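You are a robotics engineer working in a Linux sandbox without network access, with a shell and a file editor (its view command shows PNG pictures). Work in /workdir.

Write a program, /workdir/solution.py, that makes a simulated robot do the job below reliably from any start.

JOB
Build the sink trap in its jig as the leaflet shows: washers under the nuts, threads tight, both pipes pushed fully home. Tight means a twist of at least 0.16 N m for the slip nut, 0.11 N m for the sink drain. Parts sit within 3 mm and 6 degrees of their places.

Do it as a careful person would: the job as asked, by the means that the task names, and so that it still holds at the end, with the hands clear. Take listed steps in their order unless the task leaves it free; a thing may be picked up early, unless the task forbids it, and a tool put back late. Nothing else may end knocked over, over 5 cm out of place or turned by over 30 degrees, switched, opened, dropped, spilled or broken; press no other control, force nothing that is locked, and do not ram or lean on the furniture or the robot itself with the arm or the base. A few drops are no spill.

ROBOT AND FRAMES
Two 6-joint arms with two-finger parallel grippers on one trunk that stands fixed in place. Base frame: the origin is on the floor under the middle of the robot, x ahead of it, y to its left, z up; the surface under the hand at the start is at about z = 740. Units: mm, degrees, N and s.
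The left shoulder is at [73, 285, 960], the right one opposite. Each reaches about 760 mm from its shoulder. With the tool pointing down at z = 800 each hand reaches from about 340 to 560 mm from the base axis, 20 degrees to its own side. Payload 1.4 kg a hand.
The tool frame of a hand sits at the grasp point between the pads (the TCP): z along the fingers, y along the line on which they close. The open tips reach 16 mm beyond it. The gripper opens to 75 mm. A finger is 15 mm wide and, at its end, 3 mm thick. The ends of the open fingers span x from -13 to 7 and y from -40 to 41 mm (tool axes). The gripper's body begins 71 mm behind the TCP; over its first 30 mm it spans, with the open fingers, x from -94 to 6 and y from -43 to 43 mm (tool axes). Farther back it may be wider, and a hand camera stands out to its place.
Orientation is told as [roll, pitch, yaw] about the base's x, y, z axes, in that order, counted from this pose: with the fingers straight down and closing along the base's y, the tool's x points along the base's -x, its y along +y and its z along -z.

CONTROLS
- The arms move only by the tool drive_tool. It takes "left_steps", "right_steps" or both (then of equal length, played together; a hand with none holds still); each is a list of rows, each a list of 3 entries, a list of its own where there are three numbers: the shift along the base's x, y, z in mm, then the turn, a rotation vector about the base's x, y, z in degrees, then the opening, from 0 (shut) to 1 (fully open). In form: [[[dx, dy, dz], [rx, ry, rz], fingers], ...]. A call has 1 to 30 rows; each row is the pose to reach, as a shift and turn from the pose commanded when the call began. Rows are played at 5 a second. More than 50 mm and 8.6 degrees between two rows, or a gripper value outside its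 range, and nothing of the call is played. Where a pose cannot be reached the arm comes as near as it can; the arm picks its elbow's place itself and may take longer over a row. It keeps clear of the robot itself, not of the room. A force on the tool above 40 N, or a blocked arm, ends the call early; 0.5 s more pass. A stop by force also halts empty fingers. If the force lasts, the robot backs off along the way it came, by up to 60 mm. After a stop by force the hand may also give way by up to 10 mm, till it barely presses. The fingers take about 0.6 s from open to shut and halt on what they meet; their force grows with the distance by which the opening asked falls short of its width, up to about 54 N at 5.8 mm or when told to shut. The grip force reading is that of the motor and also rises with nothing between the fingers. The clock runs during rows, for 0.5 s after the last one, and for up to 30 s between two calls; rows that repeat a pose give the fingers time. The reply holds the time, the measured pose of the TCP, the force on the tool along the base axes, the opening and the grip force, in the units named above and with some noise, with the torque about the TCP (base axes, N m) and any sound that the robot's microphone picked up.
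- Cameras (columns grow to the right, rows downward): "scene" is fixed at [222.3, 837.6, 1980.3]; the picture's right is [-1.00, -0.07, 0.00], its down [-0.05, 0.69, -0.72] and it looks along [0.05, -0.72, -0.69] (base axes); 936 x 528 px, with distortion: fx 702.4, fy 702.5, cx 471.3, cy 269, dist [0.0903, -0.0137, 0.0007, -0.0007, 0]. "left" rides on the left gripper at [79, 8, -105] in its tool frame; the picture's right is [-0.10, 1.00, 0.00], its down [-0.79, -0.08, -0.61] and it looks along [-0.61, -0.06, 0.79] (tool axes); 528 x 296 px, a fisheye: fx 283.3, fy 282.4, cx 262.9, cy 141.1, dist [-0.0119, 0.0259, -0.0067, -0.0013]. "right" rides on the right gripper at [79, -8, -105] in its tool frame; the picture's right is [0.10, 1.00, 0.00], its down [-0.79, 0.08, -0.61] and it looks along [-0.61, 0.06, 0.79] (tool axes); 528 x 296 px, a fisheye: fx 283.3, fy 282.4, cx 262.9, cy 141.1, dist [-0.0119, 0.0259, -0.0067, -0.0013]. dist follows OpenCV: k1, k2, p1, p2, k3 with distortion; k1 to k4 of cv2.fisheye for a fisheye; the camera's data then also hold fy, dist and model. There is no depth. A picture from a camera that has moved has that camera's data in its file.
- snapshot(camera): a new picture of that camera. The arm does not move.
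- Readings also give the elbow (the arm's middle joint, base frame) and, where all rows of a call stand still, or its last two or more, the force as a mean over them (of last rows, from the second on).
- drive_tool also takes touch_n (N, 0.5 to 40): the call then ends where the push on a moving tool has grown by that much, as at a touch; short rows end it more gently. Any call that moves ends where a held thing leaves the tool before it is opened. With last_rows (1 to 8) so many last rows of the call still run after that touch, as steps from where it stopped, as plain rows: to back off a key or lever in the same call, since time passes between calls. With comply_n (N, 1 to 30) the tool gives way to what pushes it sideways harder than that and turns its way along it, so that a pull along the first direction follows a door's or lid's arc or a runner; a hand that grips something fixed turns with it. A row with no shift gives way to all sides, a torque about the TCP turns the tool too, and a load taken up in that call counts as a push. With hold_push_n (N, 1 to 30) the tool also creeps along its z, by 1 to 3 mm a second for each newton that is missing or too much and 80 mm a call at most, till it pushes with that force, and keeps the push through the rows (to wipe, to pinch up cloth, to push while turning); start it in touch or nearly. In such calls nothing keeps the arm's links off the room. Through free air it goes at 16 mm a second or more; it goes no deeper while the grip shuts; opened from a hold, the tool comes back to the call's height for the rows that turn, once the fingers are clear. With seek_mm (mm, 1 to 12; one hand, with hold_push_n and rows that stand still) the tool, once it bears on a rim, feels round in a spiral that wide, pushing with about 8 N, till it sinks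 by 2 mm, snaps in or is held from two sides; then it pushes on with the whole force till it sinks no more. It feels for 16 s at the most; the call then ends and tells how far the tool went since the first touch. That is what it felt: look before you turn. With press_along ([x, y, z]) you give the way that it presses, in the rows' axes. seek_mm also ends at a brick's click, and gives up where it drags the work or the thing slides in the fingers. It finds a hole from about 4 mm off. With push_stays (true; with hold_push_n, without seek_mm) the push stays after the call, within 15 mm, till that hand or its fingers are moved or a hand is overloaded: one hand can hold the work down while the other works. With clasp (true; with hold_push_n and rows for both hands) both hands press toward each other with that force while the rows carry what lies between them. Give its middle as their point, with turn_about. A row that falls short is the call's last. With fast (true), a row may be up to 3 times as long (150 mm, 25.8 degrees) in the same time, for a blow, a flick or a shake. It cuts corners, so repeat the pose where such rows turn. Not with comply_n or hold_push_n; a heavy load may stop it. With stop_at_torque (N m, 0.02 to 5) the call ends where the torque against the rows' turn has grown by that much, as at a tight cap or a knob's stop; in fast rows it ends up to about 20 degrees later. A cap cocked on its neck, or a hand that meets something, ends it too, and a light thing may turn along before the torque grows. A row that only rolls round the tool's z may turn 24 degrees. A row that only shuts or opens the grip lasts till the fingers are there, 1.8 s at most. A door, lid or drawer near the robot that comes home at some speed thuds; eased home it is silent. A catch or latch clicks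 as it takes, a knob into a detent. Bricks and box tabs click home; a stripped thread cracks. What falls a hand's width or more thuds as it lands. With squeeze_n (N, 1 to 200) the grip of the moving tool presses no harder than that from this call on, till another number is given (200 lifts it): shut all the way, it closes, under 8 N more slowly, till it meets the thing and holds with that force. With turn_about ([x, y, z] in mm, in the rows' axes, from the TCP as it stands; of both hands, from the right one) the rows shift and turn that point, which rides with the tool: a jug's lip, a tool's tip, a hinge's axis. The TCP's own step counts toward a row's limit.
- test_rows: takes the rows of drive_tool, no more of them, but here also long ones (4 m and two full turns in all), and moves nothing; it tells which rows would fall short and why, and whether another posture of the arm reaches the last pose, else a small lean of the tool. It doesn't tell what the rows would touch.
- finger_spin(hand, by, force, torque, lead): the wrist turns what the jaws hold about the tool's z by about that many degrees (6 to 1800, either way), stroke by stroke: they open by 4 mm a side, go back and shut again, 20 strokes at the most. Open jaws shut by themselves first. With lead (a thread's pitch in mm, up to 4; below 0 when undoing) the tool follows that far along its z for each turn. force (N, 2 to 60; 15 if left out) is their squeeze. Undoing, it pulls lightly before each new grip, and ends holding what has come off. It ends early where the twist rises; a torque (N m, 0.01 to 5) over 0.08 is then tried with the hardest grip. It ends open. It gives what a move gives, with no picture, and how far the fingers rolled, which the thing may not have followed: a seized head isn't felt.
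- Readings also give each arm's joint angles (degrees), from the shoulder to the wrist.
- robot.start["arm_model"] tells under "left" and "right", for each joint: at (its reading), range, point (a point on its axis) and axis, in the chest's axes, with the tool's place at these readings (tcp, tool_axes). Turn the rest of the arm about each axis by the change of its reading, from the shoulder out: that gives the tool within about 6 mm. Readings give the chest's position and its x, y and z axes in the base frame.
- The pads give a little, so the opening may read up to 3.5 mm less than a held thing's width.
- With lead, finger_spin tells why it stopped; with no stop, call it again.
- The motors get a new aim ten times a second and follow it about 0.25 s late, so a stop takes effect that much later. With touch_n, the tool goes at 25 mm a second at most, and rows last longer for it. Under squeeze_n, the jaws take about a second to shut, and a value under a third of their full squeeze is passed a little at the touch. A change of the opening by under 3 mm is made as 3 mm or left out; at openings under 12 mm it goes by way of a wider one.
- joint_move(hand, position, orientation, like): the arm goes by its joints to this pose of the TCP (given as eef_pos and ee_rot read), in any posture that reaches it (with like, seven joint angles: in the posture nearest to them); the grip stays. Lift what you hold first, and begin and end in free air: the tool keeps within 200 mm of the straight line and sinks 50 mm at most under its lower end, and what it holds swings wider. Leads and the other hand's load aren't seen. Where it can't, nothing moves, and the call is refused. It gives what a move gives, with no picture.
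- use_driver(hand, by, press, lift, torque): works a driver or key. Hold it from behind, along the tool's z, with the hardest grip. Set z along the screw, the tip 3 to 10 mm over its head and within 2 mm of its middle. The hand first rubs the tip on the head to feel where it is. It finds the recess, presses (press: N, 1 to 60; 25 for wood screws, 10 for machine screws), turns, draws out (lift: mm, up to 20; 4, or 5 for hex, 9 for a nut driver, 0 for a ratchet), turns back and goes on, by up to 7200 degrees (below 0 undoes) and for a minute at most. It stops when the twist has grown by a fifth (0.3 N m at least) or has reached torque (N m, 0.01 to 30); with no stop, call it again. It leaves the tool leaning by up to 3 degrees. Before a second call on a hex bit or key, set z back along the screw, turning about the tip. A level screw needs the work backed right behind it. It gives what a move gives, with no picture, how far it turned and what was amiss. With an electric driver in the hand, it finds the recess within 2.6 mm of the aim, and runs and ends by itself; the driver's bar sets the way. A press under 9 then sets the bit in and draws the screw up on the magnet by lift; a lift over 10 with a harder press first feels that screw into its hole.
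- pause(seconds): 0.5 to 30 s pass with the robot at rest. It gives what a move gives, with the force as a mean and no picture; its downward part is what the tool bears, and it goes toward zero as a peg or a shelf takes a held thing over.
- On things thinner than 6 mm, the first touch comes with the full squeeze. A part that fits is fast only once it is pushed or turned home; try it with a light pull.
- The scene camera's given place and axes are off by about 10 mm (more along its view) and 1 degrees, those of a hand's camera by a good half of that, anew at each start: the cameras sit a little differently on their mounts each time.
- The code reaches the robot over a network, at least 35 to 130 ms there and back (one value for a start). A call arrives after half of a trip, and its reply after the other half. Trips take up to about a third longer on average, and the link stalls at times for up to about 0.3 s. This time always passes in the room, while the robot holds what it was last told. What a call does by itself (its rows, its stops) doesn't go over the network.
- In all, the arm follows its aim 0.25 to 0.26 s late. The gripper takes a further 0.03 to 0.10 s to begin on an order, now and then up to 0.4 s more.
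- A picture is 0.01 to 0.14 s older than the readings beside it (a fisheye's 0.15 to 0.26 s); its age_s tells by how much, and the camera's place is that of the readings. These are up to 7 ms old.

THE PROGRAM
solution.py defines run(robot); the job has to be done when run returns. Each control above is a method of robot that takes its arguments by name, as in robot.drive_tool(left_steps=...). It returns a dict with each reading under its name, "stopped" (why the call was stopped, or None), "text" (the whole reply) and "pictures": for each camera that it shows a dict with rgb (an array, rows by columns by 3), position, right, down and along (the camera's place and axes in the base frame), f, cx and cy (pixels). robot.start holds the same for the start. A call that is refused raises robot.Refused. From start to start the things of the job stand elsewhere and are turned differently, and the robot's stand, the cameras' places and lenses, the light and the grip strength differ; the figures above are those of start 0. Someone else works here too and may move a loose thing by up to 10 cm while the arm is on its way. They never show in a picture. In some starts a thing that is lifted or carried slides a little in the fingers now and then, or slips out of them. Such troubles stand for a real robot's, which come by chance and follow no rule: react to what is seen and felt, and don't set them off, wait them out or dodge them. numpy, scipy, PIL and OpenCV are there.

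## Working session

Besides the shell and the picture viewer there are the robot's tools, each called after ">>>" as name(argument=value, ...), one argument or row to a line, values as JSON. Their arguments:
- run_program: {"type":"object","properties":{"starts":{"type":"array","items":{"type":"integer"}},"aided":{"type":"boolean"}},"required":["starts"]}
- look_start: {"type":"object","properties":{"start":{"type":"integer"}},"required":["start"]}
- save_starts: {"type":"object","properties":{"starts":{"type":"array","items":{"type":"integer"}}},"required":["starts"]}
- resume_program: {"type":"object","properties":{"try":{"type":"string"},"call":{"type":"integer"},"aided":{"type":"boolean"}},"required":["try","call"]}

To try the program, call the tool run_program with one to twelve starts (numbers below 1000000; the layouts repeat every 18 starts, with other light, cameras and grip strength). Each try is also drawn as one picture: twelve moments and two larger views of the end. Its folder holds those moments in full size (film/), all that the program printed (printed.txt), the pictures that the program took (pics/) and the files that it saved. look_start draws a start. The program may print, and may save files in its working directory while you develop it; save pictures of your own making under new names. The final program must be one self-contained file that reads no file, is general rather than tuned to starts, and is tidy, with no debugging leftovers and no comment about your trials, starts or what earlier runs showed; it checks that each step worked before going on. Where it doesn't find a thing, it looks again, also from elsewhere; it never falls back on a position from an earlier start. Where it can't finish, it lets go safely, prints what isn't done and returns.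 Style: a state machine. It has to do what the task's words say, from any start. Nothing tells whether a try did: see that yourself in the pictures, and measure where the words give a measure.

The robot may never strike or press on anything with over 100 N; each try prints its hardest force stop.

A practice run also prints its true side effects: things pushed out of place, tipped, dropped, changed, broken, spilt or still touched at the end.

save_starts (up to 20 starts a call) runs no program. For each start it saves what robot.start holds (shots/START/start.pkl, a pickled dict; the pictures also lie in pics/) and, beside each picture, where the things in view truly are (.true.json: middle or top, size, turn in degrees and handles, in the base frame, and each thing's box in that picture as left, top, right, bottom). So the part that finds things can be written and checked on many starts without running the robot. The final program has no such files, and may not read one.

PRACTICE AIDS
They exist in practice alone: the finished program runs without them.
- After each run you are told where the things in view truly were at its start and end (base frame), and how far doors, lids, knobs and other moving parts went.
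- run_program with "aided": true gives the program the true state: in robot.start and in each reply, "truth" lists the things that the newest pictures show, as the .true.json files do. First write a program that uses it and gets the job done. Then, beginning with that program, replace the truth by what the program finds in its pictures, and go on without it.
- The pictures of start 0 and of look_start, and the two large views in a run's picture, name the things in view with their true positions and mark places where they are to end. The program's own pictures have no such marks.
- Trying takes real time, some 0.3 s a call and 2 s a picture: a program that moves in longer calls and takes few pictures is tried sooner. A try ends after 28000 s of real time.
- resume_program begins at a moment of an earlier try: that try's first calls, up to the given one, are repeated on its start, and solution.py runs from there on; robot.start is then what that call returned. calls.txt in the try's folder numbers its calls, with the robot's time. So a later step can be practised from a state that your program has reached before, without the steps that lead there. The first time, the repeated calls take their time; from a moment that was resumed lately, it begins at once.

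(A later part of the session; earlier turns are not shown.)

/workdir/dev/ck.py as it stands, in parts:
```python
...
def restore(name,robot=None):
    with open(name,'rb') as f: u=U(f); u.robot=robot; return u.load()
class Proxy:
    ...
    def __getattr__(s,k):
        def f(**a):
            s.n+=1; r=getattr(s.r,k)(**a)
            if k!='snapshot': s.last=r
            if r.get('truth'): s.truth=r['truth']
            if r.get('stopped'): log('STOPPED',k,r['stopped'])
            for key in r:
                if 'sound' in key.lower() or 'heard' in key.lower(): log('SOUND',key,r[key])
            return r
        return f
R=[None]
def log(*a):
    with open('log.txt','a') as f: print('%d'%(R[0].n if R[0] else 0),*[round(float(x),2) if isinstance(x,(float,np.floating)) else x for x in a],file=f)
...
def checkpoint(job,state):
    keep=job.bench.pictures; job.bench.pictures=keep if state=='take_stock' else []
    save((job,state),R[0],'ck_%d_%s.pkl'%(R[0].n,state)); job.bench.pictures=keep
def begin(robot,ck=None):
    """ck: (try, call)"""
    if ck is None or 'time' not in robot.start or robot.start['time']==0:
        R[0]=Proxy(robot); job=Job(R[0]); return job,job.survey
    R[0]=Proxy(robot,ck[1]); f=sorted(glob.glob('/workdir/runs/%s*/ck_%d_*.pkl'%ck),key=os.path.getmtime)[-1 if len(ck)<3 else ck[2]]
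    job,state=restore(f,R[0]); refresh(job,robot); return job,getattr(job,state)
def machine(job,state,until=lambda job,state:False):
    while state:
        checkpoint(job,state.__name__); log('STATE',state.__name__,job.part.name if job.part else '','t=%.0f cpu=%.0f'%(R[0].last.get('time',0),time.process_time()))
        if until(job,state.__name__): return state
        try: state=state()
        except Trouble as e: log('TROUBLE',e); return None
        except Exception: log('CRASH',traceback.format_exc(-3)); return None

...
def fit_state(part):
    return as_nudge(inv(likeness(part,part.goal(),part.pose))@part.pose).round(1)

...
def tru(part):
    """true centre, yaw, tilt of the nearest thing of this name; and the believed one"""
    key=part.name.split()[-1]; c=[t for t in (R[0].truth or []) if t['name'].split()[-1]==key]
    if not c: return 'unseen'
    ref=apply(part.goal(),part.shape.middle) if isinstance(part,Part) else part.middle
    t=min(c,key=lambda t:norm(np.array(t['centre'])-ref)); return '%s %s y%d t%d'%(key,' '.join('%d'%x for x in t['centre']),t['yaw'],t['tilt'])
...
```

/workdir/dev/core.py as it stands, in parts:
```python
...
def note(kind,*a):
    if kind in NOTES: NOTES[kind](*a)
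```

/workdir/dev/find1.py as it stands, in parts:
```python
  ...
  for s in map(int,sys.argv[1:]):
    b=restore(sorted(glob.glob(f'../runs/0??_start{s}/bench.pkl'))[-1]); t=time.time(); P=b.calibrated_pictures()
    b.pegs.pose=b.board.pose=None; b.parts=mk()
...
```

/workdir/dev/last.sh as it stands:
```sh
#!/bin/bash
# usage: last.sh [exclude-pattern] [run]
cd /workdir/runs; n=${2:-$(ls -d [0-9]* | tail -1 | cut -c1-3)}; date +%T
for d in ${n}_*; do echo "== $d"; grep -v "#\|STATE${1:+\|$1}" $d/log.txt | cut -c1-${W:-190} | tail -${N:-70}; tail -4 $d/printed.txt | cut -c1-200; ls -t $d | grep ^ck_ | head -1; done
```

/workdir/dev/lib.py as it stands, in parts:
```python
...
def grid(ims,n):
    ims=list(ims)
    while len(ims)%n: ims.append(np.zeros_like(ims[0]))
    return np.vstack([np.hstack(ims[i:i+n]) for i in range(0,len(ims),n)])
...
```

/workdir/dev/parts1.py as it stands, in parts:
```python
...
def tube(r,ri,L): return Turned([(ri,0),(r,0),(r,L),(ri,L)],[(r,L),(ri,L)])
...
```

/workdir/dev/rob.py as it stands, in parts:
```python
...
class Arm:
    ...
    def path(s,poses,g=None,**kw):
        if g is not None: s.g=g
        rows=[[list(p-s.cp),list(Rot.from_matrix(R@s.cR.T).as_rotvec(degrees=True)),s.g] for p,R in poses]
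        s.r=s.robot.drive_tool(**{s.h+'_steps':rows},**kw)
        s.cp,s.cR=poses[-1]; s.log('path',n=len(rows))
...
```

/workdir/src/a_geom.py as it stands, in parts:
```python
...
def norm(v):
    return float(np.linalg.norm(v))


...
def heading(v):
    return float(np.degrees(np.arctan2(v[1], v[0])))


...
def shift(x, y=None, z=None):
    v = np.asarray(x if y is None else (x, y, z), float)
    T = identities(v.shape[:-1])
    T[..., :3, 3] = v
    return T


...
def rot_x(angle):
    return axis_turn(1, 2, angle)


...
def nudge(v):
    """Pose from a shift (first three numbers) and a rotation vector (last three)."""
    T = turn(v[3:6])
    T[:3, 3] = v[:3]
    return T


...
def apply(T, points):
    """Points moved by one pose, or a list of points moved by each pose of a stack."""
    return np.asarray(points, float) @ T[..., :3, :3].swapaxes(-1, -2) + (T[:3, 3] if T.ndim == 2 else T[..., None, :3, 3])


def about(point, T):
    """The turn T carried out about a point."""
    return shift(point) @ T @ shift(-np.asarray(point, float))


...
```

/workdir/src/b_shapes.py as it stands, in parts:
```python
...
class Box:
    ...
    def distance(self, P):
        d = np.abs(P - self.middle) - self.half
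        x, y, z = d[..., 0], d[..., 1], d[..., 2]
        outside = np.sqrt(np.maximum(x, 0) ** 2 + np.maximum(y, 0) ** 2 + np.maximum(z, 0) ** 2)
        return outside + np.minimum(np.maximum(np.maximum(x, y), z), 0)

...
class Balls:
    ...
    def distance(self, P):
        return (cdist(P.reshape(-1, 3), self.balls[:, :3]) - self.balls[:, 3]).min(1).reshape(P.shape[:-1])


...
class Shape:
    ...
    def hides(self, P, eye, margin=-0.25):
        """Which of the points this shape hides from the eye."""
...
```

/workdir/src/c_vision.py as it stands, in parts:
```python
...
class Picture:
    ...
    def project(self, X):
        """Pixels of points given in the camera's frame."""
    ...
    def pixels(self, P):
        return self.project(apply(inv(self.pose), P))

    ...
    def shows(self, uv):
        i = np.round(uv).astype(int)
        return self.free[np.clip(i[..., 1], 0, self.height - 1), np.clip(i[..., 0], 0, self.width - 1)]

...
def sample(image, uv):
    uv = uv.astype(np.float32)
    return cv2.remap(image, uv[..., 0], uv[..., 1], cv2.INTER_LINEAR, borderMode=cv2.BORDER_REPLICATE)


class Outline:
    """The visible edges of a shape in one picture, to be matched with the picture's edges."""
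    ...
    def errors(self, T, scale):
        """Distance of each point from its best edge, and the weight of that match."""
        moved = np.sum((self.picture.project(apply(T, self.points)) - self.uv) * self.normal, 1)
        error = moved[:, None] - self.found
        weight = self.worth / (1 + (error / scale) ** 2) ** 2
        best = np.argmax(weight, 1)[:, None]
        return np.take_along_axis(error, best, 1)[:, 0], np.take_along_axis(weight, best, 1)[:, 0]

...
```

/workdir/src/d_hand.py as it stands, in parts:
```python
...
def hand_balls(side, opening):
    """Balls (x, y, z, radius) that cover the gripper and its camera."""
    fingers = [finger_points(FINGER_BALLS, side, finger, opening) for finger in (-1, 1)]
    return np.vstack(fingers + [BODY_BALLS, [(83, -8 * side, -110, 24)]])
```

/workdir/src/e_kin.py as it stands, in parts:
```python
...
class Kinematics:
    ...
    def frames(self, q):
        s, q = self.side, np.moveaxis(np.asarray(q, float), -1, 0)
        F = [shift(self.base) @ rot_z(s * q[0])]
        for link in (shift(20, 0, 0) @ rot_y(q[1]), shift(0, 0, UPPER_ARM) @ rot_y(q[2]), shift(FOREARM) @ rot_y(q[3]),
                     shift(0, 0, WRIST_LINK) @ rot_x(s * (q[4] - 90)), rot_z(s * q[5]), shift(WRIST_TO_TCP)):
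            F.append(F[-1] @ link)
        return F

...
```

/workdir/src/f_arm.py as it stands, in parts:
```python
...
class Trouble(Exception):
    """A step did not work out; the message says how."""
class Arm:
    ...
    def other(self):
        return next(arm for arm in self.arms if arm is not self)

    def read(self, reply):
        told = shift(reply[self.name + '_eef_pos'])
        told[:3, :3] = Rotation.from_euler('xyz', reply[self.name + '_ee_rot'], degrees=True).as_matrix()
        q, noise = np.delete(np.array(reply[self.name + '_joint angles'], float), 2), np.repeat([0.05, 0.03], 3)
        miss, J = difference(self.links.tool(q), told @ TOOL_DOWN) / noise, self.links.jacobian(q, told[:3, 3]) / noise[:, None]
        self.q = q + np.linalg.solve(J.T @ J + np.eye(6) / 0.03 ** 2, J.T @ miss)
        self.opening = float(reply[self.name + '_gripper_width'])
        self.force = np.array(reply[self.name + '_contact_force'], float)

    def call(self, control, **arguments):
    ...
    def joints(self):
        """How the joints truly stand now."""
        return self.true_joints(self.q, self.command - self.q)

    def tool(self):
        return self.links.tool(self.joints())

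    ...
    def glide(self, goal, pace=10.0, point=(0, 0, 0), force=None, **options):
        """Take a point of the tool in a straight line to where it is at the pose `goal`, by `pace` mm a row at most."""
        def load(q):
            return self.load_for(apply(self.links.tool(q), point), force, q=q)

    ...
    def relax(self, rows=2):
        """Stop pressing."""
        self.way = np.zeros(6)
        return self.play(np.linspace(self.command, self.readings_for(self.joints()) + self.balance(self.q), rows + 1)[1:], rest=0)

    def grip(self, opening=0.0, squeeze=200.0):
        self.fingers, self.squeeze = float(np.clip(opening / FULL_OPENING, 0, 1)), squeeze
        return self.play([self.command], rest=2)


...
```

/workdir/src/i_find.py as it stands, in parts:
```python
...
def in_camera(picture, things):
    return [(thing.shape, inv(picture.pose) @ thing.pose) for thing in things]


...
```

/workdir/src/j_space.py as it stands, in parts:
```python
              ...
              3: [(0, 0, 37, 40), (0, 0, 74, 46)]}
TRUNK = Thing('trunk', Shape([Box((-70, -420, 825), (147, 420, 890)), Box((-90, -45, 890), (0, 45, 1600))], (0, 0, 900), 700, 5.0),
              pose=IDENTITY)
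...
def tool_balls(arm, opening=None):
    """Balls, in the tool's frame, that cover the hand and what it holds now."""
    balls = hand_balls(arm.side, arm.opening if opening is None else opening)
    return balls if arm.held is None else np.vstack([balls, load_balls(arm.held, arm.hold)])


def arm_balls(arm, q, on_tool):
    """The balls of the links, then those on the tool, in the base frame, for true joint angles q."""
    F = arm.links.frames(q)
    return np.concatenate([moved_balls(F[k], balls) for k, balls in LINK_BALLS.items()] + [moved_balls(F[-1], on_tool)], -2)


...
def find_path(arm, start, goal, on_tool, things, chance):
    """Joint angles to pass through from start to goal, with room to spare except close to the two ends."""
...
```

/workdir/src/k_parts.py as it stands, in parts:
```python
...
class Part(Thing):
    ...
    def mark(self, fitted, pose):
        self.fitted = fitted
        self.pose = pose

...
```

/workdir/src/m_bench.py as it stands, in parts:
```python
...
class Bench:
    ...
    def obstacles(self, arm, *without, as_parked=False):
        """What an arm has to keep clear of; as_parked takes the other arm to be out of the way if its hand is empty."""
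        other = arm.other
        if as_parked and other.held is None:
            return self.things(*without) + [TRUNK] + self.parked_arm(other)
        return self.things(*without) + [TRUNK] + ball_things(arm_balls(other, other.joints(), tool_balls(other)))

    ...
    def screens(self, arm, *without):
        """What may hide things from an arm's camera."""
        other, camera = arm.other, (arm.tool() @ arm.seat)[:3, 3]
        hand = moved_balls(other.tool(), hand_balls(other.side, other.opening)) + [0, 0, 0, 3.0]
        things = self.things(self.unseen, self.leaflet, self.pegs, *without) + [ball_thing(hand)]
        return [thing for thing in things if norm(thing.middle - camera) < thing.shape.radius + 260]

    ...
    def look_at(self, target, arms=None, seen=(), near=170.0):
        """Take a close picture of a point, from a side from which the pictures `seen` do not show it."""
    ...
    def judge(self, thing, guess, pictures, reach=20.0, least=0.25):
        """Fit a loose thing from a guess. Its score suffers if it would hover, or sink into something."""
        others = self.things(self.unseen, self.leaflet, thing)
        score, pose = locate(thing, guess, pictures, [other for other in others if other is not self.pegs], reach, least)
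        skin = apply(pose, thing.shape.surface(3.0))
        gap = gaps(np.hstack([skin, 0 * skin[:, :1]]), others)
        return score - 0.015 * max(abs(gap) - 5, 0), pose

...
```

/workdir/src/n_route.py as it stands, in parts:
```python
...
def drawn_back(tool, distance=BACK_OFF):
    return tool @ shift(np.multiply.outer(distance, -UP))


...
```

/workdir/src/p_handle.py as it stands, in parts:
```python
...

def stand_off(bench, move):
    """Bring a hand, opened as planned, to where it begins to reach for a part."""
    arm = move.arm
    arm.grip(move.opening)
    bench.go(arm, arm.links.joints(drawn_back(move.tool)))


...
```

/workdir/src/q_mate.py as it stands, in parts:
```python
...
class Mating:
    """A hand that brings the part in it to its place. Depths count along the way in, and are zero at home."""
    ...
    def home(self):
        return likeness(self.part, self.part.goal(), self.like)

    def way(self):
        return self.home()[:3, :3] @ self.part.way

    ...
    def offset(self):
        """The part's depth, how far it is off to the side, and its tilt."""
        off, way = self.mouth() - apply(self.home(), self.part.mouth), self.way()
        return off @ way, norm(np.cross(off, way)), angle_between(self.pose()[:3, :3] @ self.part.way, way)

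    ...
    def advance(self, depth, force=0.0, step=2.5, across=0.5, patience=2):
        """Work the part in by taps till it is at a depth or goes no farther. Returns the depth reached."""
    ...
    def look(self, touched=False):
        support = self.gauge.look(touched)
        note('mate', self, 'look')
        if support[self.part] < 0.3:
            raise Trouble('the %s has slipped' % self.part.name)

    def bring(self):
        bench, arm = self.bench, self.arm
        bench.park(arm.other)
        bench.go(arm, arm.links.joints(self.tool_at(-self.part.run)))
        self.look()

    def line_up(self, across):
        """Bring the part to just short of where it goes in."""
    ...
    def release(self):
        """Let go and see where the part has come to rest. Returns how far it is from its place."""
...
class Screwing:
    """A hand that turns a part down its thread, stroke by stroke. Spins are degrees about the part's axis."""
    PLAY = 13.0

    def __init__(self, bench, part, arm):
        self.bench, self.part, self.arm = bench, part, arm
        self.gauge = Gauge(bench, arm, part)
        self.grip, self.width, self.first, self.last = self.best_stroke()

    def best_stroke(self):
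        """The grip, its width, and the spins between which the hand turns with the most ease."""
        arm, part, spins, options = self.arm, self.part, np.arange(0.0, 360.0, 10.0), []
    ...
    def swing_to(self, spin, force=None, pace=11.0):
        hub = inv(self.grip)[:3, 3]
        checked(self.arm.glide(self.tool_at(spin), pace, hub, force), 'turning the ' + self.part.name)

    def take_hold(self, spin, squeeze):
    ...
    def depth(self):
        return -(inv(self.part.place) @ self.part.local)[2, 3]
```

```bash
cd /workdir; python - <<'E'
import re
p='src/f_arm.py'; s=open(p).read()
s=s.replace("""        self.force = np.array(reply[self.name + '_contact_force'], float)
""","""        self.force, self.torque = (np.array(reply[self.name + key], float) for key in ('_contact_force', '_torque'))
""")
open(p,'w').write(s)
p='src/q_mate.py'; s=open(p).read()
s+='''
    def stroke(self):
        """Turn the part as far as the hand can in one go, or till it resists. Returns the twist felt at the end."""
        self.take_hold(self.first, self.SQUEEZE)
        for spin in np.linspace(self.first, self.last, int((self.first - self.last) / 45) + 2)[1:]:
            self.swing_to(spin, -3 * UP)
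            twist = self.arm.torque[2]
            note('log', 'stroke depth', self.depth(), 'lag', self.spin() - spin, 'twist', twist, self.arm.force.round(0), 'w', self.arm.opening)
            if twist > self.STIFF:
                break
        self.arm.relax()
        return twist
'''
s=s.replace("    PLAY = 13.0\n","    PLAY, SQUEEZE, STIFF = 13.0, 14.0, 0.3\n")
open(p,'w').write(s)
E
cat > solution.py <<'E'
import sys; sys.path.insert(0,'/workdir/dev')
from ck import *
def run(robot):
    job,state=begin(robot,('042_start3',454)); s=job.s; a=s.arm; b=job.bench; part=s.part
    a.grip(s.width+s.PLAY); a.glide(drawn_back(a.tool())); s.gauge.look(); log(fit_state(b.parts[0]),fit_state(part),tru(part))
    machine(job,job.choose,lambda j,st:st=='place'); part=job.part
    m=Mating(b,part,job.move); m.bring(); a=m.arm
    m.line_up(.5); m.advance(15,0,patience=3); m.advance(15,5); m.look(True)
    part.mark(True, shift(m.offset()[0]*m.way())@m.home()); a.held=None
    s=Screwing(b,part,a); n=0
    for k in range(20):
        t=s.stroke(); n=n+1 if t>s.STIFF else 0; log(tru(part),tru(b.parts[0]),fit_state(b.parts[0]))
        if n==2: break
    a.grip(s.width+s.PLAY); a.glide(drawn_back(a.tool())); s.gauge.look(); log(fit_state(b.parts[0]),fit_state(part),tru(part))
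    machine(job,job.choose,lambda j,st:st=='plan')
E
grep -n "^45[0-9]" runs/042_start3/calls.txt | head; cat dev/truth.py | head -30; python -c "
import json;d=json.load(open('start0/pics/000_scene.true.json')) if 0 else None"; ls start0/pics shots | head -30
```

```text
450:450 854.8 s snapshot
451:451 856.1 s drive_tool
452:452 858.1 s drive_tool
453:453 864.7 s drive_tool
454:454 865.9 s drive_tool
import json,os,glob
TRUTH={}
for s in os.listdir('/workdir/shots'):
    for f in glob.glob(f'/workdir/shots/{s}/pics/*.true.json'):
        for t in json.load(open(f))['things']:
            L=TRUTH.setdefault(int(s)%18,[])
            if not any(u['name']==t['name'] and sum(abs(a-b) for a,b in zip(u['centre'],t['centre']))<8 for u in L): L.append(t)
shots:
0
1
10
1000
1001
1002
1003
1004
1005
11
12
13
14
15
16
17
18
19
2
20
21
22
23
3
4
5
500006
500007
500008
```

>>> resume_program(
  try="042_start3",
  call=454,
  aided=true,
)

```text
start 3: the program ran to its end; ended at 1154 s after 161 calls; force stops 0; side effects: none; picture: runs/044_start3/film.png
truly, at the start (base frame, mm): trap bend middle [462.0, 214.0, 760.0], turned -86.0 degrees; slip washer middle [400.0, -109.0, 767.0], turned -110.0 degrees; slip washer middle [375.0, -175.0, 767.0], turned -110.0 degrees; wall flange middle [515.0, 473.0, 748.0], turned 51.0 degrees; tailpiece gasket middle [351.0, -241.0, 767.0], turned -110.0 degrees; drain strainer middle [650.0, -163.0, 757.0], turned -48.0 degrees; slip nut middle [326.0, 272.0, 750.0], turned 149.0 degrees; slip nut middle [370.0, 443.0, 750.0], turned 153.0 degrees; chrome tailpiece middle [613.0, -283.0, 756.0], turned 68.0 degrees; wall arm middle [467.0, -449.0, 756.0], turned -23.0 degrees; sink drain middle [591.0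, 356.0, 759.0], turned -114.0 degrees; peg board middle [407.0, -192.0, 757.0], turned -110.0 degrees
truly, at the end (base frame, mm): trap bend middle [510.0, 25.0, 817.0], turned -91.0 degrees; slip washer middle [509.0, -18.0, 860.0], turned -92.0 degrees; slip washer middle [510.0, 60.0, 885.0], turned -61.0 degrees; wall flange middle [515.0, 473.0, 748.0], turned 51.0 degrees; tailpiece gasket middle [351.0, -241.0, 767.0], turned -110.0 degrees; drain strainer middle [650.0, -163.0, 757.0], turned -48.0 degrees; slip nut middle [510.0, -18.0, 858.0], turned -6.0 degrees; slip nut middle [510.0, 60.0, 884.0], turned -68.0 degrees; chrome tailpiece middle [613.0, -283.0, 756.0], turned 68.0 degrees; wall arm middle [467.0, -449.0, 756.0], turned -23.0 degrees; sink drain middle [591.0, 356.0, 759.0], turned -114.0 degrees; peg board middle [406.0, -192.0, 757.0], turned -110.0 degrees; trap leaflet middle [768.0, 150.0, 873.0], turned -90.0 degrees
```

```bash
cd /workdir; N=90 dev/last.sh advance
```

```text
16:05:46
== 044_start3
457 [ 4.7  0.8 -0.   0.6 -4.3 -0.5] [-0.   0.1 -0.1  0.3  0.2 -0. ] nut 511 69 878 y-70 t4
457 PLAN slip nut pick l z16 t29 j3=155 o22 | place l z16 t30 j3=66 o14
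460   spotted slip nut 0.83 [-3.3  2.3  2.  -0.3 -0.5  1.1]
466   reached 0.97 [ 2.4  0.7  0.1 -0.1  0.3  0.1]
467   closed 50.3 51 59.4
469 PLAN slip nut place l z16 t30 j3=67 o22
472    look depth -28.7 side 1.0 tilt 1.0 F [-5.  4. -0.] w 50.3
478    look depth -22.7 side 1.4 tilt 0.8 F [ 0. -1. -1.] w 50.3
487    look depth -21.3 side 2.0 tilt 1.2 F [ 0.  1. -0.] w 50.3
493    look depth -20.9 side 0.4 tilt 0.9 F [1. 0. 0.] w 50.3
505    look depth -6.4 side 0.1 tilt 0.5 F [-1.  1.  4.] w 50.3
505 stroke 65.69 37.5 51 50.0 -40.0
512 stroke depth -6.28 lag 0.19 twist 0.08 [ 3. -4.  4.] w 50.7
513 stroke depth -6.28 lag 0.26 twist 0.08 [-4.  2.  3.] w 50.7
514 stroke depth -6.28 lag -0.17 twist 0.08 [-6.  1.  2.] w 50.7
515 nut 509 -13 869 y85 t3 bend 510 25 817 y-91 t3 [ 4.6 -0.9 -0.  -0.7 -3.9 -0.2]
521 stroke depth -5.73 lag 0.18 twist 0.07 [ 4. -4.  3.] w 50.7
522 stroke depth -5.73 lag 0.3 twist 0.1 [-3.  0.  2.] w 50.7
523 stroke depth -5.73 lag 0.01 twist 0.1 [-6.  2.  3.] w 50.3
524 nut 508 -14 867 y-4 t2 bend 510 25 817 y-90 t2 [ 3.3  0.1 -0.   0.5 -2.8 -0.6]
530 stroke depth -5.2 lag 0.29 twist 0.08 [ 5. -4.  4.] w 50.3
531 stroke depth -5.2 lag 0.52 twist 0.08 [-3.  3.  2.] w 50.3
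532 stroke depth -5.2 lag 1.11 twist 0.13 [-4.  1.  2.] w 50.3
533 nut 508 -16 865 y-92 t2 bend 509 25 817 y-90 t2 [ 1.9  1.1 -0.1  1.8 -1.7 -0.4]
538 stroke depth -4.61 lag 0.43 twist 0.11 [ 4. -4.  2.] w 50.3
539 stroke depth -4.61 lag 0.91 twist 0.11 [-2.  2.  2.] w 50.3
540 stroke depth -4.61 lag 1.35 twist 0.11 [-4.  1.  2.] w 50.3
541 nut 508 -16 864 y180 t3 bend 509 25 817 y-90 t2 [ 0.6  1.  -0.1  1.7 -0.6 -0.3]
547 stroke depth -3.93 lag 0.59 twist 0.1 [ 4. -3.  1.] w 50.7
548 stroke depth -3.93 lag 1.07 twist 0.11 [-2.  2.  2.] w 50.7
549 stroke depth -3.93 lag 1.18 twist 0.08 [-4.  2.  2.] w 50.7
550 nut 508 -17 862 y92 t3 bend 509 25 817 y-90 t3 [-0.8  0.8 -0.1  1.6  0.6 -0.3]
556 stroke depth -3.29 lag 0.75 twist 0.13 [ 2. -2.  1.] w 51.1
557 stroke depth -3.29 lag 0.9 twist 0.11 [-1.  1.  2.] w 51.1
558 stroke depth -3.29 lag 1.04 twist 0.11 [-6.  3.  2.] w 51.1
559 nut 508 -18 861 y4 t4 bend 509 25 817 y-90 t4 [-2.2  0.9 -0.1  1.6  2.  -0.2]
565 stroke depth -2.73 lag 0.44 twist 0.08 [ 5. -4.  2.] w 51.5
566 stroke depth -2.73 lag 0.79 twist 0.1 [-4.  3.  2.] w 51.1
567 stroke depth -2.73 lag 0.84 twist 0.09 [-6.  3.  0.] w 51.5
568 nut 509 -18 860 y-83 t4 bend 510 25 817 y-90 t4 [-3.1  0.8 -0.1  1.6  2.8 -0.2]
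577 stroke depth -2.04 lag 0.65 twist 0.09 [ 3. -3.  2.] w 51.5
578 stroke depth -2.04 lag 0.83 twist 0.12 [-2.  1.  2.] w 51.5
579 stroke depth -2.04 lag 1.1 twist 0.08 [-4.  2.  2.] w 51.5
580 nut 508 -18 859 y-169 t5 bend 509 25 817 y-90 t5 [-3.9  0.8 -0.1  1.6  3.6 -0.2]
587 stroke depth -1.47 lag 0.91 twist 0.05 [ 3. -3.  2.] w 51.5
588 stroke depth -1.47 lag 0.94 twist 0.12 [-4.  1.  3.] w 51.1
589 stroke depth -1.47 lag 1.31 twist 0.13 [-4.  3.  3.] w 51.1
590 nut 508 -18 858 y104 t5 bend 509 25 817 y-90 t5 [-4.4  0.9 -0.   1.7  4.1 -0.2]
595 stroke depth -0.64 lag 0.99 twist 0.08 [ 3. -4.  2.] w 51.1
596 stroke depth -0.64 lag 0.83 twist 0.07 [-4.  3.  4.] w 51.1
597 stroke depth -0.64 lag 1.49 twist 0.21 [-5.  3.  3.] w 51.1
598 nut 508 -18 858 y15 t5 bend 509 25 817 y-90 t5 [-4.6  0.8  0.   1.7  4.3 -0.2]
603 stroke depth -0.06 lag 2.94 twist 0.56 [ 1. -3.  2.] w 50.3
604 nut 509 -18 858 y-7 t5 bend 510 25 817 y-91 t5 [-4.9  0.7 -0.   1.6  4.5 -0.2]
611 stroke depth 0.07 lag 2.75 twist 0.52 [ 4. -5.  2.] w 50.7
612 nut 509 -18 858 y-7 t4 bend 510 25 817 y-91 t4 [-4.8 -0.4 -0.   0.2  4.4 -0.8]
615 [-4.5 -0.1 -0.   0.4  4.  -0.7] [-0.   0.  -0.   0.3 -0.3 -0. ] nut 510 -18 858 y-6 t4
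ck_615_plan.pkl
```

```bash
cd /workdir; ls runs/*/bench.pkl | tr '\n' ' '; cat > dev/thr0.py <<'E'
from ck import *
out=[]
for s in range(18):
    fs=sorted(glob.glob(f'../runs/0??_start{s}/bench.pkl'))
    if not fs: continue
    b=restore(fs[-1]); t=[p for p in b.parts if p.name.endswith('tailpiece') and p.shape.radius>40][0]
    pose=t.__dict__.get('pose',t.__dict__.get('local'))
    if pose is None: print(s,'none'); continue
    mid=apply(pose,(0,0,42.5)); P=sorted([p for p in b.pictures if p.shows(p.pixels(apply(pose,[(0,0,0),(0,0,85)]))).all()],key=lambda p:norm(p.pose[:3,3]-mid))[:2]
    print(s,[int(norm(p.pose[:3,3]-mid)) for p in P])
    for p in P:
        T=inv(p.pose)@pose; o=Outline(p,TAILPIECE,T); x,_=fit(lambda x:[T@nudge(x)],[o],[4,4,4,3,3,1],(5,3,2)); T=T@nudge(x)
        c=copy.copy(p); c.arm=None; out.append((s,c,T))
pickle.dump(out,open('thr.pkl','wb'))
ims=[]
for s,p,T in out:
    eye=inv(T)[:3,3]; a=np.radians(heading(eye)+np.degrees(np.arcsin(np.linspace(-.98,.98,56)))); z=np.arange(-5,90,.5)
    G=np.stack(np.broadcast_arrays(16*np.cos(a)[:,None],16*np.sin(a)[:,None],z[None]),-1)
    im=sample(p.rgb,p.project(apply(T,G))); im=(255*(im/max(np.percentile(im,99),1)).clip(0,1)**.8).astype(np.uint8); im=np.ascontiguousarray(im); cv2.putText(im,str(s),(85,12),0,.4,(255,255,0)); ims.append(cv2.resize(im,None,fx=1.5,fy=1.5))
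cv2.imwrite('v.png',grid(ims,4)[...,::-1])
E
cd dev; python thr0.py
```

```text
runs/014_start11/bench.pkl runs/014_start15/bench.pkl runs/014_start17/bench.pkl runs/014_start2/bench.pkl runs/014_start7/bench.pkl runs/014_start9/bench.pkl 2 none
7 none
9 none
11 none
15 none
17 noneTraceback (most recent call last):
  File "/workdir/dev/thr0.py", line 20, in <module>
    cv2.imwrite('v.png',grid(ims,4)[...,::-1])
                        ~~~~^^^^^^^
  File "/workdir/dev/lib.py", line 33, in grid
    return np.vstack([np.hstack(ims[i:i+n]) for i in range(0,len(ims),n)])
           ~~~~~~~~~^^^^^^^^^^^^^^^^^^^^^^^^^^^^^^^^^^^^^^^^^^^^^^^^^^^^^^
    return _nx.concatenate(arrs, 0, dtype=dtype, casting=casting)
           ~~~~~~~~~~~~~~~^^^^^^^^^^^^^^^^^^^^^^^^^^^^^^^^^^^^^^^
ValueError: need at least one array to concatenate
```

```bash
cd /workdir; ls dev/plan*.pkl; cat dev/mkb.py; ls -d runs/03[5-9]*; ls -la runs/038_start2/*.pkl | head; ls runs/038_start2/pics | head -8;  ls runs/038_start2/pics | wc -l
```

```text
dev/plan15.pkl
dev/plan17.pkl
dev/plan2.pkl
dev/plan7.pkl
dev/plan9.pkl
from ck import *
for s in map(int,sys.argv[1:]):
    b=restore(sorted(glob.glob(f'../runs/014_start{s}/bench.pkl'))[-1]); P=b.calibrated_pictures()
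    b.pegs.pose=b.board.pose=None; b.parts=make_parts(b.jig)
    b.identify([b.board],P); b.pegs.pose=b.board.pose
    b.identify([p for p in b.parts if p.shape.radius>60 or p.colour in(BLUE,RED)],P); b.identify([p for p in b.parts if p.pose is None],P); b.note_bare_table(P); b.unseen.pose=None; b.pictures=[]
    for a in b.arms: a.width=0
    save(b,0.5,f'plan{s}.pkl')
runs/035_start3
runs/036_start3
runs/037_start3
runs/038_start10
runs/038_start2
runs/038_start3
runs/038_start4
runs/038_start6
runs/038_start7
runs/039_start3
-rw-r--r-- 1 agent agent   462067 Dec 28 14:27 runs/038_start2/ck_0_survey.pkl
-rw-r--r-- 1 agent agent   489903 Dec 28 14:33 runs/038_start2/ck_108_choose.pkl
-rw-r--r-- 1 agent agent   490309 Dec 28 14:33 runs/038_start2/ck_108_handle.pkl
-rw-r--r-- 1 agent agent   489905 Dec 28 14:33 runs/038_start2/ck_108_plan.pkl
-rw-r--r-- 1 agent agent   489955 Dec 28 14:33 runs/038_start2/ck_125_handle.pkl
-rw-r--r-- 1 agent agent   489936 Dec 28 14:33 runs/038_start2/ck_125_plan.pkl
-rw-r--r-- 1 agent agent   489952 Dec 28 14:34 runs/038_start2/ck_144_place.pkl
-rw-r--r-- 1 agent agent   489949 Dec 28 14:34 runs/038_start2/ck_144_plan.pkl
-rw-r--r-- 1 agent agent   490646 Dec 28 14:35 runs/038_start2/ck_174_choose.pkl
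-rw-r--r-- 1 agent agent   490644 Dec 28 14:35 runs/038_start2/ck_174_plan.pkl
000_left.json
000_left.png
000_right.json
000_right.png
000_scene.json
000_scene.png
005_left.json
005_left.png
136
```

```bash
cd /workdir; ls runs/038_start2/*take_stock*; cat > dev/thr0.py <<'E'
from ck import *
out=[]
def old(s):
    b=restore(sorted(glob.glob(f'../runs/014_start{s}/bench.pkl'))[-1]); q=restore(f'plan{s}.pkl'); t=q.parts[5]
    return b.pictures,t.__dict__.get('pose',t.__dict__.get('local'))
for s in (2,7,9,11,15,17):
    try: pics,pose=old(s)
    except Exception as e: print(s,e); continue
    mid=apply(pose,(0,0,42.5)); P=sorted([p for p in pics if p.shows(p.pixels(apply(pose,[(0,0,0),(0,0,85)]))).all()],key=lambda p:norm(p.pose[:3,3]-mid))[:4]
    print(s,[int(norm(p.pose[:3,3]-mid)) for p in P])
    for p in P:
        T=inv(p.pose)@pose; o=Outline(p,TAILPIECE,T); x,_=fit(lambda x:[T@nudge(x)],[o],[4,4,4,3,3,1],(5,3,2)); T=T@nudge(x)
        c=copy.copy(p); c.arm=None; out.append((s,c,T))
pickle.dump(out,open('thr.pkl','wb'))
ims=[]
for s,p,T in out:
    eye=inv(T)[:3,3]; a=np.radians(heading(eye)+np.degrees(np.arcsin(np.linspace(-.98,.98,56)))); z=np.arange(-5,90,.5)
    G=np.stack(np.broadcast_arrays(16*np.cos(a)[:,None],16*np.sin(a)[:,None],z[None]),-1)
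    im=sample(p.rgb,p.project(apply(T,G))); im=(255*(im/max(np.percentile(im,99),1)).clip(0,1)**.8).astype(np.uint8); im=np.ascontiguousarray(im); cv2.putText(im,str(s),(85,12),0,.4,(255,255,0)); ims.append(cv2.resize(im,None,fx=1.5,fy=1.5))
cv2.imwrite('v.png',grid(ims,4)[...,::-1])
E
cd dev; python thr0.py
```

```text
runs/038_start2/ck_68_take_stock.pkl
2 [279, 300, 392, 434]
7 [283, 319, 320, 331]
9 [220, 227, 239, 247]
11 [Errno 2] No such file or directory: 'plan11.pkl'
15 [228, 236, 238, 251]
17 [310, 415, 447, 468]
```

View /workdir/dev/v.png

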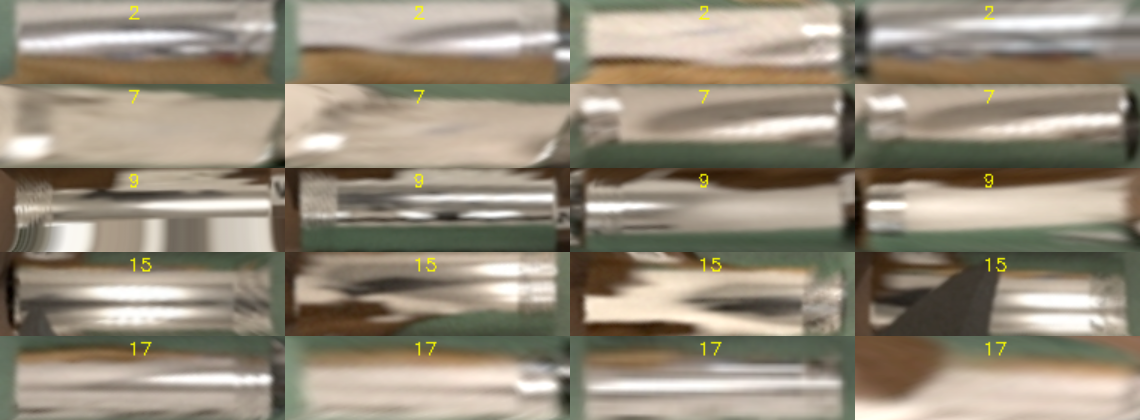

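```bash
cd /workdir; cat >> src/i_find.py <<'E'


def thread_vote(picture, T, others):
    """Above zero if the tailpiece, at pose T in the camera's frame, shows its thread at its upper end.

    The thread breaks the streaks of light that run along the smooth tube.
    """
    eye = inv(T)[:3, 3]
    around = np.radians(heading(eye)) + np.arcsin(np.linspace(-0.75, 0.75, 21))[:, None]
    light = np.log(picture.rgb.astype(np.float32).mean(2) + 25)
    breaks = []
    for heights in (85 - np.arange(6, 22, 0.5), np.arange(6, 22, 0.5)):
        P = apply(T, np.stack(np.broadcast_arrays(16 * np.cos(around), 16 * np.sin(around), heights), -1))
        uv = picture.project(P)
        seen = picture.shows(uv)
        for shape, U in others:
            seen &= ~shape.hides(apply(inv(U), P.reshape(-1, 3)), inv(U)[:3, 3]).reshape(seen.shape)
        strips = sample(light, uv)[seen.all(1)]
        if len(strips) < 10:
            return 0.0
        steps = np.sqrt(np.abs(strips[:, 4:] - strips[:, :-4]) + 0.004).mean(0) ** 2
        breaks.append(steps[4:15].max() / (steps[19:].mean() + 0.02))
    return float(np.log(breaks[0] / breaks[1]))
E
cd dev; python - <<'E'
from ck import *
for s,p,T in pickle.load(open('thr.pkl','rb')): print(s,int(norm(apply(T,(0,0,42)))),round(thread_vote(p,T,[]),2),end=' | ')
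E
```

```text
2 277 0.41 | 2 300 1.17 | 2 393 1.05 | 2 434 0.67 | 7 287 -1.93 | 7 319 -0.48 | 7 321 -1.51 | 7 331 -1.05 | 9 219 -1.76 | 9 226 -0.97 | 9 240 -1.29 | 9 247 -1.42 | 15 229 1.14 | 15 239 0.88 | 15 241 1.18 | 15 252 0.0 | 17 312 1.27 | 17 416 1.83 | 17 446 0.96 | 17 468 -0.32 | 
```

```bash
cd /workdir; python - <<'E'
p='src/p_handle.py'; s=open(p).read()
s=s.replace('''def stand_off(''','''def find_thread(bench, part):
    """Look at the tailpiece till it is clear which end is threaded, and make that its upper end."""
    pictures, votes = [], 0.0
    while len(pictures) < (2 if abs(votes) > 1.5 else 5):
        picture = bench.look_at(part.middle, seen=pictures)
        if picture is None:
            break
        pictures.append(picture)
        score, pose = bench.judge(part, part.pose, [picture])
        if score < 0.45:
            raise Trouble('the %s is not where it was' % part.name)
        votes += thread_vote(picture, inv(picture.pose) @ pose, in_camera(picture, bench.screens(picture.arm, part)))
        note('log', 'thread', score, votes)
    if votes < 0:
        part.pose = part.pose @ about(part.shape.middle, rot_x(180))


def stand_off(''',1)
open(p,'w').write(s)
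E
cat > solution.py <<'E'
import sys; sys.path.insert(0,'/workdir/dev')
from ck import *
def run(robot):
    job,state=begin(robot,('044_start3',615)); b=job.bench; part=job.part
    find_thread(b,part)
    machine(job,job.plan,lambda j,st:st=='place'); part=job.part
    m=job.m=Mating(b,part,job.move); m.bring(); a=m.arm
    m.line_up(.5); checkpoint(job,'place'); log('CK',tru(part))
    m.advance(15,0,patience=3); m.look(True); log(tru(part),tru(b.parts[0]))
    for F in (3,6,10,15,20,25,30):
        m.advance(15,F); m.look(True); log(F,tru(part),tru(b.parts[0]),R[0].last['text'][-150:] if F==10 else '')
    m.release(); log(fit_state(b.parts[0]),tru(b.parts[0]))
    machine(job,job.choose,lambda j,st:st=='plan')
E
```

```text
(no output)
```

>>> resume_program(
  try="044_start3",
  call=615,
  aided=true,
)

```text
start 3: the program crashed; ended at 1255 s after 45 calls; force stops 0; side effects: tr nut1 is still touched; picture: runs/045_start3/film.png
truly, at the start (base frame, mm): trap bend middle [462.0, 214.0, 760.0], turned -86.0 degrees; slip washer middle [400.0, -109.0, 767.0], turned -110.0 degrees; slip washer middle [375.0, -175.0, 767.0], turned -110.0 degrees; wall flange middle [515.0, 473.0, 748.0], turned 51.0 degrees; tailpiece gasket middle [351.0, -241.0, 767.0], turned -110.0 degrees; drain strainer middle [650.0, -163.0, 757.0], turned -48.0 degrees; slip nut middle [326.0, 272.0, 750.0], turned 149.0 degrees; slip nut middle [370.0, 443.0, 750.0], turned 153.0 degrees; chrome tailpiece middle [613.0, -283.0, 756.0], turned 68.0 degrees; wall arm middle [467.0, -449.0, 756.0], turned -23.0 degrees; sink drain middle [591.0, 356.0, 759.0], turned -114.0 degrees; peg board middle [407.0, -192.0, 757.0], turned -110.0 degrees
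truly, at the end (base frame, mm): trap bend middle [510.0, 25.0, 817.0], turned -90.0 degrees; slip washer middle [512.0, -12.0, 865.0], turned -92.0 degrees; slip washer middle [513.0, 68.0, 881.0], turned -60.0 degrees; wall flange middle [515.0, 473.0, 748.0], turned 51.0 degrees; tailpiece gasket middle [351.0, -241.0, 767.0], turned -110.0 degrees; drain strainer middle [650.0, -163.0, 757.0], turned -48.0 degrees; slip nut middle [512.0, -13.0, 863.0], turned -6.0 degrees; slip nut middle [512.0, 68.0, 879.0], turned -68.0 degrees; chrome tailpiece middle [309.0, 19.0, 756.0], turned 45.0 degrees; wall arm middle [467.0, -449.0, 756.0], turned -23.0 degrees; sink drain middle [591.0, 356.0, 759.0], turned -114.0 degrees; peg board middle [406.0, -192.0, 757.0], turned -110.0 degrees; trap leaflet middle [768.0, 150.0, 873.0], turned -90.0 degrees
Traceback (most recent call last):
  File "solution.py", line 7, in run
    m=job.m=Mating(b,part,job.move); m.bring(); a=m.arm
                                     ~~~~~~~^^
  File "/workdir/src/q_mate.py", line 63, in bring
    self.look()
    ~~~~~~~~~^^
  File "/workdir/src/q_mate.py", line 56, in look
    if support[self.part] < 0.3:
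       ~~~~~~~^^^^^^^^^^^
KeyError: <core.Part object at 0x7f40cf3b27b0>
```

```bash
cd /workdir; N=90 dev/last.sh
```

```text
16:19:32
== 045_start3
619 thread 0.83 -1.25
621 thread 0.59 -1.86
621 PLAN tailpiece pick r z12 t16 j3=67 o22 | put r z12 t15 j3=96 o22 | pick l z55 t37 j3=142 o22 | place l z55 t48 j3=78 o22
625   spotted tailpiece 0.63 [-7.1  2.4  0.5 -0.5  0.2 -1.2]
641   reached 2.2 [-1.3 -2.2 -3.1 -0.5  0.3 -0.2]
642   closed 30.8 32 58.9
644 PLAN tailpiece put r z14 t13 j3=96 o22 | pick l z55 t37 j3=142 o22 | place l z55 t48 j3=78 o22
653 PLAN tailpiece pick l z55 t37 j3=142 o22 | place l z55 t48 j3=78 o22
656 TROUBLE the left arm was stopped on its way
660    look depth 14.3 side 34.3 tilt 16.3 F [-0. -1.  1.] w 53.4
  File "/workdir/src/q_mate.py", line 56, in look
    if support[self.part] < 0.3:
       ~~~~~~~^^^^^^^^^^^
KeyError: <core.Part object at 0x7f40cf3b27b0>
ck_653_handle.pkl
```

```bash
cd /workdir; sed -n '652,660p' runs/045_start3/calls.txt | cut -c1-300; grep -n "^65[3-6]" runs/045_start3/log.txt | cut -c1-200; ls runs/045_start3 | head -30; cd dev; python - <<'E'
from ck import *
job,st=restore('../runs/045_start3/ck_653_handle.pkl'); b=job.bench; m=job.move; a=m.arm
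print(a.q,a.links.joints(m.tool),a.links.joints(drawn_back(m.tool)),m.tool[:3,3],a.errors[:6], a.other.q)
path=find_path(a,a.joints(),a.links.joints(drawn_back(m.tool)),tool_balls(a),b.obstacles(a),b.chance); print(np.array(path))
E
```

```text
652 1229.0 s drive_tool
653 1231.4 s drive_tool
654 1238.8 s drive_tool
655 1240.2 s drive_tool
656 1245.7 s drive_tool
657 1252.5 s drive_tool
658 1254.3 s drive_tool
659 1255.2 s joint_move
660 1255.4 s snapshot
17:653 STATE plan tailpiece t=1231 cpu=11
18:653 PLAN tailpiece pick l z55 t37 j3=142 o22 | place l z55 t48 j3=78 o22
19:653 STATE handle tailpiece t=1231 cpu=12
20:656 TROUBLE the left arm was stopped on its way
calls.txt
ck_621_handle.pkl
ck_621_plan.pkl
ck_644_handle.pkl
ck_644_plan.pkl
ck_653_handle.pkl
ck_653_plan.pkl
film
film.png
g
lag.txt
log.txt
pics
printed.txt
solution.py
[-29.94 -12.1   97.39  69.2   89.15  -1.54] [ 50.25  23.88 142.3  -23.56  93.19   4.17] [ 50.79  10.98 147.37 -15.72  93.52   4.6 ] [291.46  31.23 760.33] [-0.3   0.15  0.16  0.62  0.57  1.16] [36.22 40.2  95.   45.58 76.89 75.46]
None
```

```bash
cd /workdir; python - <<'E'
p='dev/ck.py'; s=open(p).read()
s=s.replace("""            for key in r:
""","""            for key in r:
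                if 'out of reach' in key: log('REACH',key,r[key])
""")
open(p,'w').write(s)
E
cat > solution.py <<'E'
import sys; sys.path.insert(0,'/workdir/dev')
from ck import *
def run(robot):
    job,state=begin(robot,('045_start3',653)); b=job.bench; part=job.part
    machine(job,job.plan,lambda j,st:st=='place'); log(R[0].last['text']); a=job.move.arm; log(a.q,a.command)
E
```

```text
(no output)
```

>>> resume_program(
  try="045_start3",
  call=653,
  aided=true,
)

```text
start 3: the program ran to its end; ended at 1246 s after 3 calls; force stops 0; side effects: none; picture: runs/046_start3/film.png
truly, at the start (base frame, mm): trap bend middle [462.0, 214.0, 760.0], turned -86.0 degrees; slip washer middle [400.0, -109.0, 767.0], turned -110.0 degrees; slip washer middle [375.0, -175.0, 767.0], turned -110.0 degrees; wall flange middle [515.0, 473.0, 748.0], turned 51.0 degrees; tailpiece gasket middle [351.0, -241.0, 767.0], turned -110.0 degrees; drain strainer middle [650.0, -163.0, 757.0], turned -48.0 degrees; slip nut middle [326.0, 272.0, 750.0], turned 149.0 degrees; slip nut middle [370.0, 443.0, 750.0], turned 153.0 degrees; chrome tailpiece middle [613.0, -283.0, 756.0], turned 68.0 degrees; wall arm middle [467.0, -449.0, 756.0], turned -23.0 degrees; sink drain middle [591.0, 356.0, 759.0], turned -114.0 degrees; peg board middle [407.0, -192.0, 757.0], turned -110.0 degrees
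truly, at the end (base frame, mm): trap bend middle [510.0, 25.0, 817.0], turned -91.0 degrees; slip washer middle [509.0, -18.0, 860.0], turned -92.0 degrees; slip washer middle [510.0, 60.0, 885.0], turned -61.0 degrees; wall flange middle [515.0, 473.0, 748.0], turned 51.0 degrees; tailpiece gasket middle [351.0, -241.0, 767.0], turned -110.0 degrees; drain strainer middle [650.0, -163.0, 757.0], turned -48.0 degrees; slip nut middle [510.0, -18.0, 858.0], turned -6.0 degrees; slip nut middle [510.0, 60.0, 884.0], turned -68.0 degrees; chrome tailpiece middle [309.0, 19.0, 756.0], turned 45.0 degrees; wall arm middle [467.0, -449.0, 756.0], turned -23.0 degrees; sink drain middle [591.0, 356.0, 759.0], turned -114.0 degrees; peg board middle [406.0, -192.0, 757.0], turned -110.0 degrees
```

```bash
cd /workdir; W=600 dev/last.sh
```

```text
16:21:33
== 046_start3
653 PLAN tailpiece pick l z55 t37 j3=142 o22 | place l z55 t48 j3=78 o22
656 REACH left hand out of reach, approached as far as the arm can row 24 (row 24: the arm would meet the robot's body; short by 4.0 mm and 1.0 degrees)
656 TROUBLE the left arm was stopped on its way
656 time: 1246.0
left_eef_pos: [276.0, 48.6, 800.2]
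left_ee_rot: [0.5, -38.4, -46.0]
left_contact_force: [0.2, 0.7, 2.2]
left_torque: [0.06, 0.03, -0.04]
left_gripper_width: 53.4
left_grip_force: 0.1
left_joint angles: [50.5, 10.5, 0.0, 147.1, -15.8, 93.2, 3.5]
left_elbow: [103.1, 247.9, 1220.0]
left hand out of reach, approached as far as the arm can: row 24 (row 24: the arm would meet the robot's body; short by 4.0 mm and 1.0 degrees)
right_eef_pos: [292.4, -440.0, 1062.9]
right_ee_rot: [-3.6, -26.3, -24.5]
right_contact_force: [1.8, 0.0, 2.2]
right_torque: [0.02, -0.05, -0.01]
right_gripper_width: 53.8
right_grip_force: 0.0
right_joint angles: [-29.5, -12.2, 0.0, 97.6, 68.1, 91.4, -4.4]
right_elbow: [28.9, -282.1, 1217.9]
left joints allow a turn about the tool's z of: [60.0, 0.0]
chest position: [0.1, -0.1, 959.9]
chest axes: [[1.0, 0.0, 0.0], [0.0, 1.0, 0.0], [0.0, 0.0, 1.0]]
656 [ 50.49  10.51 147.06 -15.83  93.24   3.51] [ 50.49  10.51 147.06 -15.83  93.24   3.51]
ck_653_handle.pkl
```

```bash
cd /workdir/dev; python - <<'E'
from ck import *
job,st=restore('../runs/045_start3/ck_653_handle.pkl'); b=job.bench; m=job.move; a=m.arm
q=np.array([50.49,10.51,147.06,-15.83,93.24,3.51])
B=arm_balls(a,q,hand_balls(-1,53)); d=TRUNK.distance(B[:,:3])-B[:,3]
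for i in np.argsort(d)[:6]: print(i,B[i].round(0),d[i].round(1))
print([f[:3,3].round(0) for f in a.links.frames(q)])
E
grep -l "test_rows" ../runs/*/solution.py
```

```text
82 [188. 150. 835.  24.] 17.5
81 [192. 135. 853.  14.] 30.5
80 [202. 124. 867.  14.] 40.6
79 [216. 109. 883.  15.] 54.3
73 [221.  58. 864.  17.] 57.2
10 [227.  97. 958.  46.] 59.1
[array([ 60., 300., 960.]), array([ 73., 285., 960.]), array([ 103.,  247., 1220.]), array([ 198.,  133., 1016.]), array([227.,  97., 958.]), array([227.,  97., 958.]), array([276.,  49., 800.])]
../runs/003_start4/solution.py
../runs/008_start4/solution.py
../runs/008_start5/solution.py
```

```bash
cd /workdir; python - <<'E'
p='src/j_space.py'; s=open(p).read()
s=s.replace("Box((-70, -420, 825), (147, 420, 890)), Box((-90, -45, 890), (0, 45, 1600))","Box((-90, -440, 805), (168, 440, 905)), Box((-110, -65, 890), (20, 65, 1600))")
open(p,'w').write(s)
E
cat > solution.py <<'E'
import sys; sys.path.insert(0,'/workdir/dev')
from ck import *
def run(robot):
    job,state=begin(robot,('045_start3',653)); b=job.bench; part=job.part
    if not machine(job,job.plan,lambda j,st:st=='place'): return
    m=job.m=Mating(b,part,job.move); m.bring(); a=m.arm
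    m.line_up(.5); checkpoint(job,'place'); log('CK',tru(part))
    m.advance(15,0,patience=3); m.look(True); log(tru(part),tru(b.parts[0]))
    for F in (3,6,10,15,20,25,30):
        m.advance(15,F); m.look(True); log(F,tru(part),tru(b.parts[0]),R[0].last['text'][-150:] if F==10 else '')
    m.release(); log(fit_state(b.parts[0]),tru(b.parts[0]))
    machine(job,job.choose,lambda j,st:st=='plan')
E
```

```text
(no output)
```

>>> resume_program(
  try="045_start3",
  call=653,
  aided=true,
)

```text
start 3: the program crashed; ended at 1348 s after 96 calls; force stops 0; side effects: tr tail is still touched; picture: runs/047_start3/film.png
truly, at the start (base frame, mm): trap bend middle [462.0, 214.0, 760.0], turned -86.0 degrees; slip washer middle [400.0, -109.0, 767.0], turned -110.0 degrees; slip washer middle [375.0, -175.0, 767.0], turned -110.0 degrees; wall flange middle [515.0, 473.0, 748.0], turned 51.0 degrees; tailpiece gasket middle [351.0, -241.0, 767.0], turned -110.0 degrees; drain strainer middle [650.0, -163.0, 757.0], turned -48.0 degrees; slip nut middle [326.0, 272.0, 750.0], turned 149.0 degrees; slip nut middle [370.0, 443.0, 750.0], turned 153.0 degrees; chrome tailpiece middle [613.0, -283.0, 756.0], turned 68.0 degrees; wall arm middle [467.0, -449.0, 756.0], turned -23.0 degrees; sink drain middle [591.0, 356.0, 759.0], turned -114.0 degrees; peg board middle [407.0, -192.0, 757.0], turned -110.0 degrees
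truly, at the end (base frame, mm): trap bend middle [510.0, 25.0, 817.0], turned -89.0 degrees; slip washer middle [511.0, -10.0, 867.0], turned -91.0 degrees; wall flange middle [515.0, 473.0, 748.0], turned 51.0 degrees; tailpiece gasket middle [351.0, -241.0, 767.0], turned -110.0 degrees; drain strainer middle [650.0, -163.0, 757.0], turned -48.0 degrees; slip nut middle [510.0, -10.0, 865.0], turned -5.0 degrees; slip nut middle [509.0, 72.0, 876.0], turned -67.0 degrees; chrome tailpiece middle [508.0, 66.0, 919.0], turned 95.0 degrees; wall arm middle [467.0, -449.0, 756.0], turned -23.0 degrees; sink drain middle [591.0, 356.0, 759.0], turned -114.0 degrees; trap leaflet middle [768.0, 150.0, 873.0], turned -90.0 degrees; peg board middle [406.0, -192.0, 757.0], turned -110.0 degrees
Traceback (most recent call last):
  File "solution.py", line 10, in run
    m.advance(15,F); m.look(True); log(F,tru(part),tru(b.parts[0]),R[0].last['text'][-150:] if F==10 else '')
    ~~~~~~~~~^^^^^^
  File "/workdir/src/q_mate.py", line 47, in advance
    checked(stopped, 'fitting the ' + self.part.name)
    ~~~~~~~^^^^^^^^^^^^^^^^^^^^^^^^^^^^^^^^^^^^^^^^^^
  File "/workdir/src/p_handle.py", line 7, in checked
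    raise Trouble('the hand was stopped while %s' % doing)
core.Trouble: the hand was stopped while fitting the tailpiece
```

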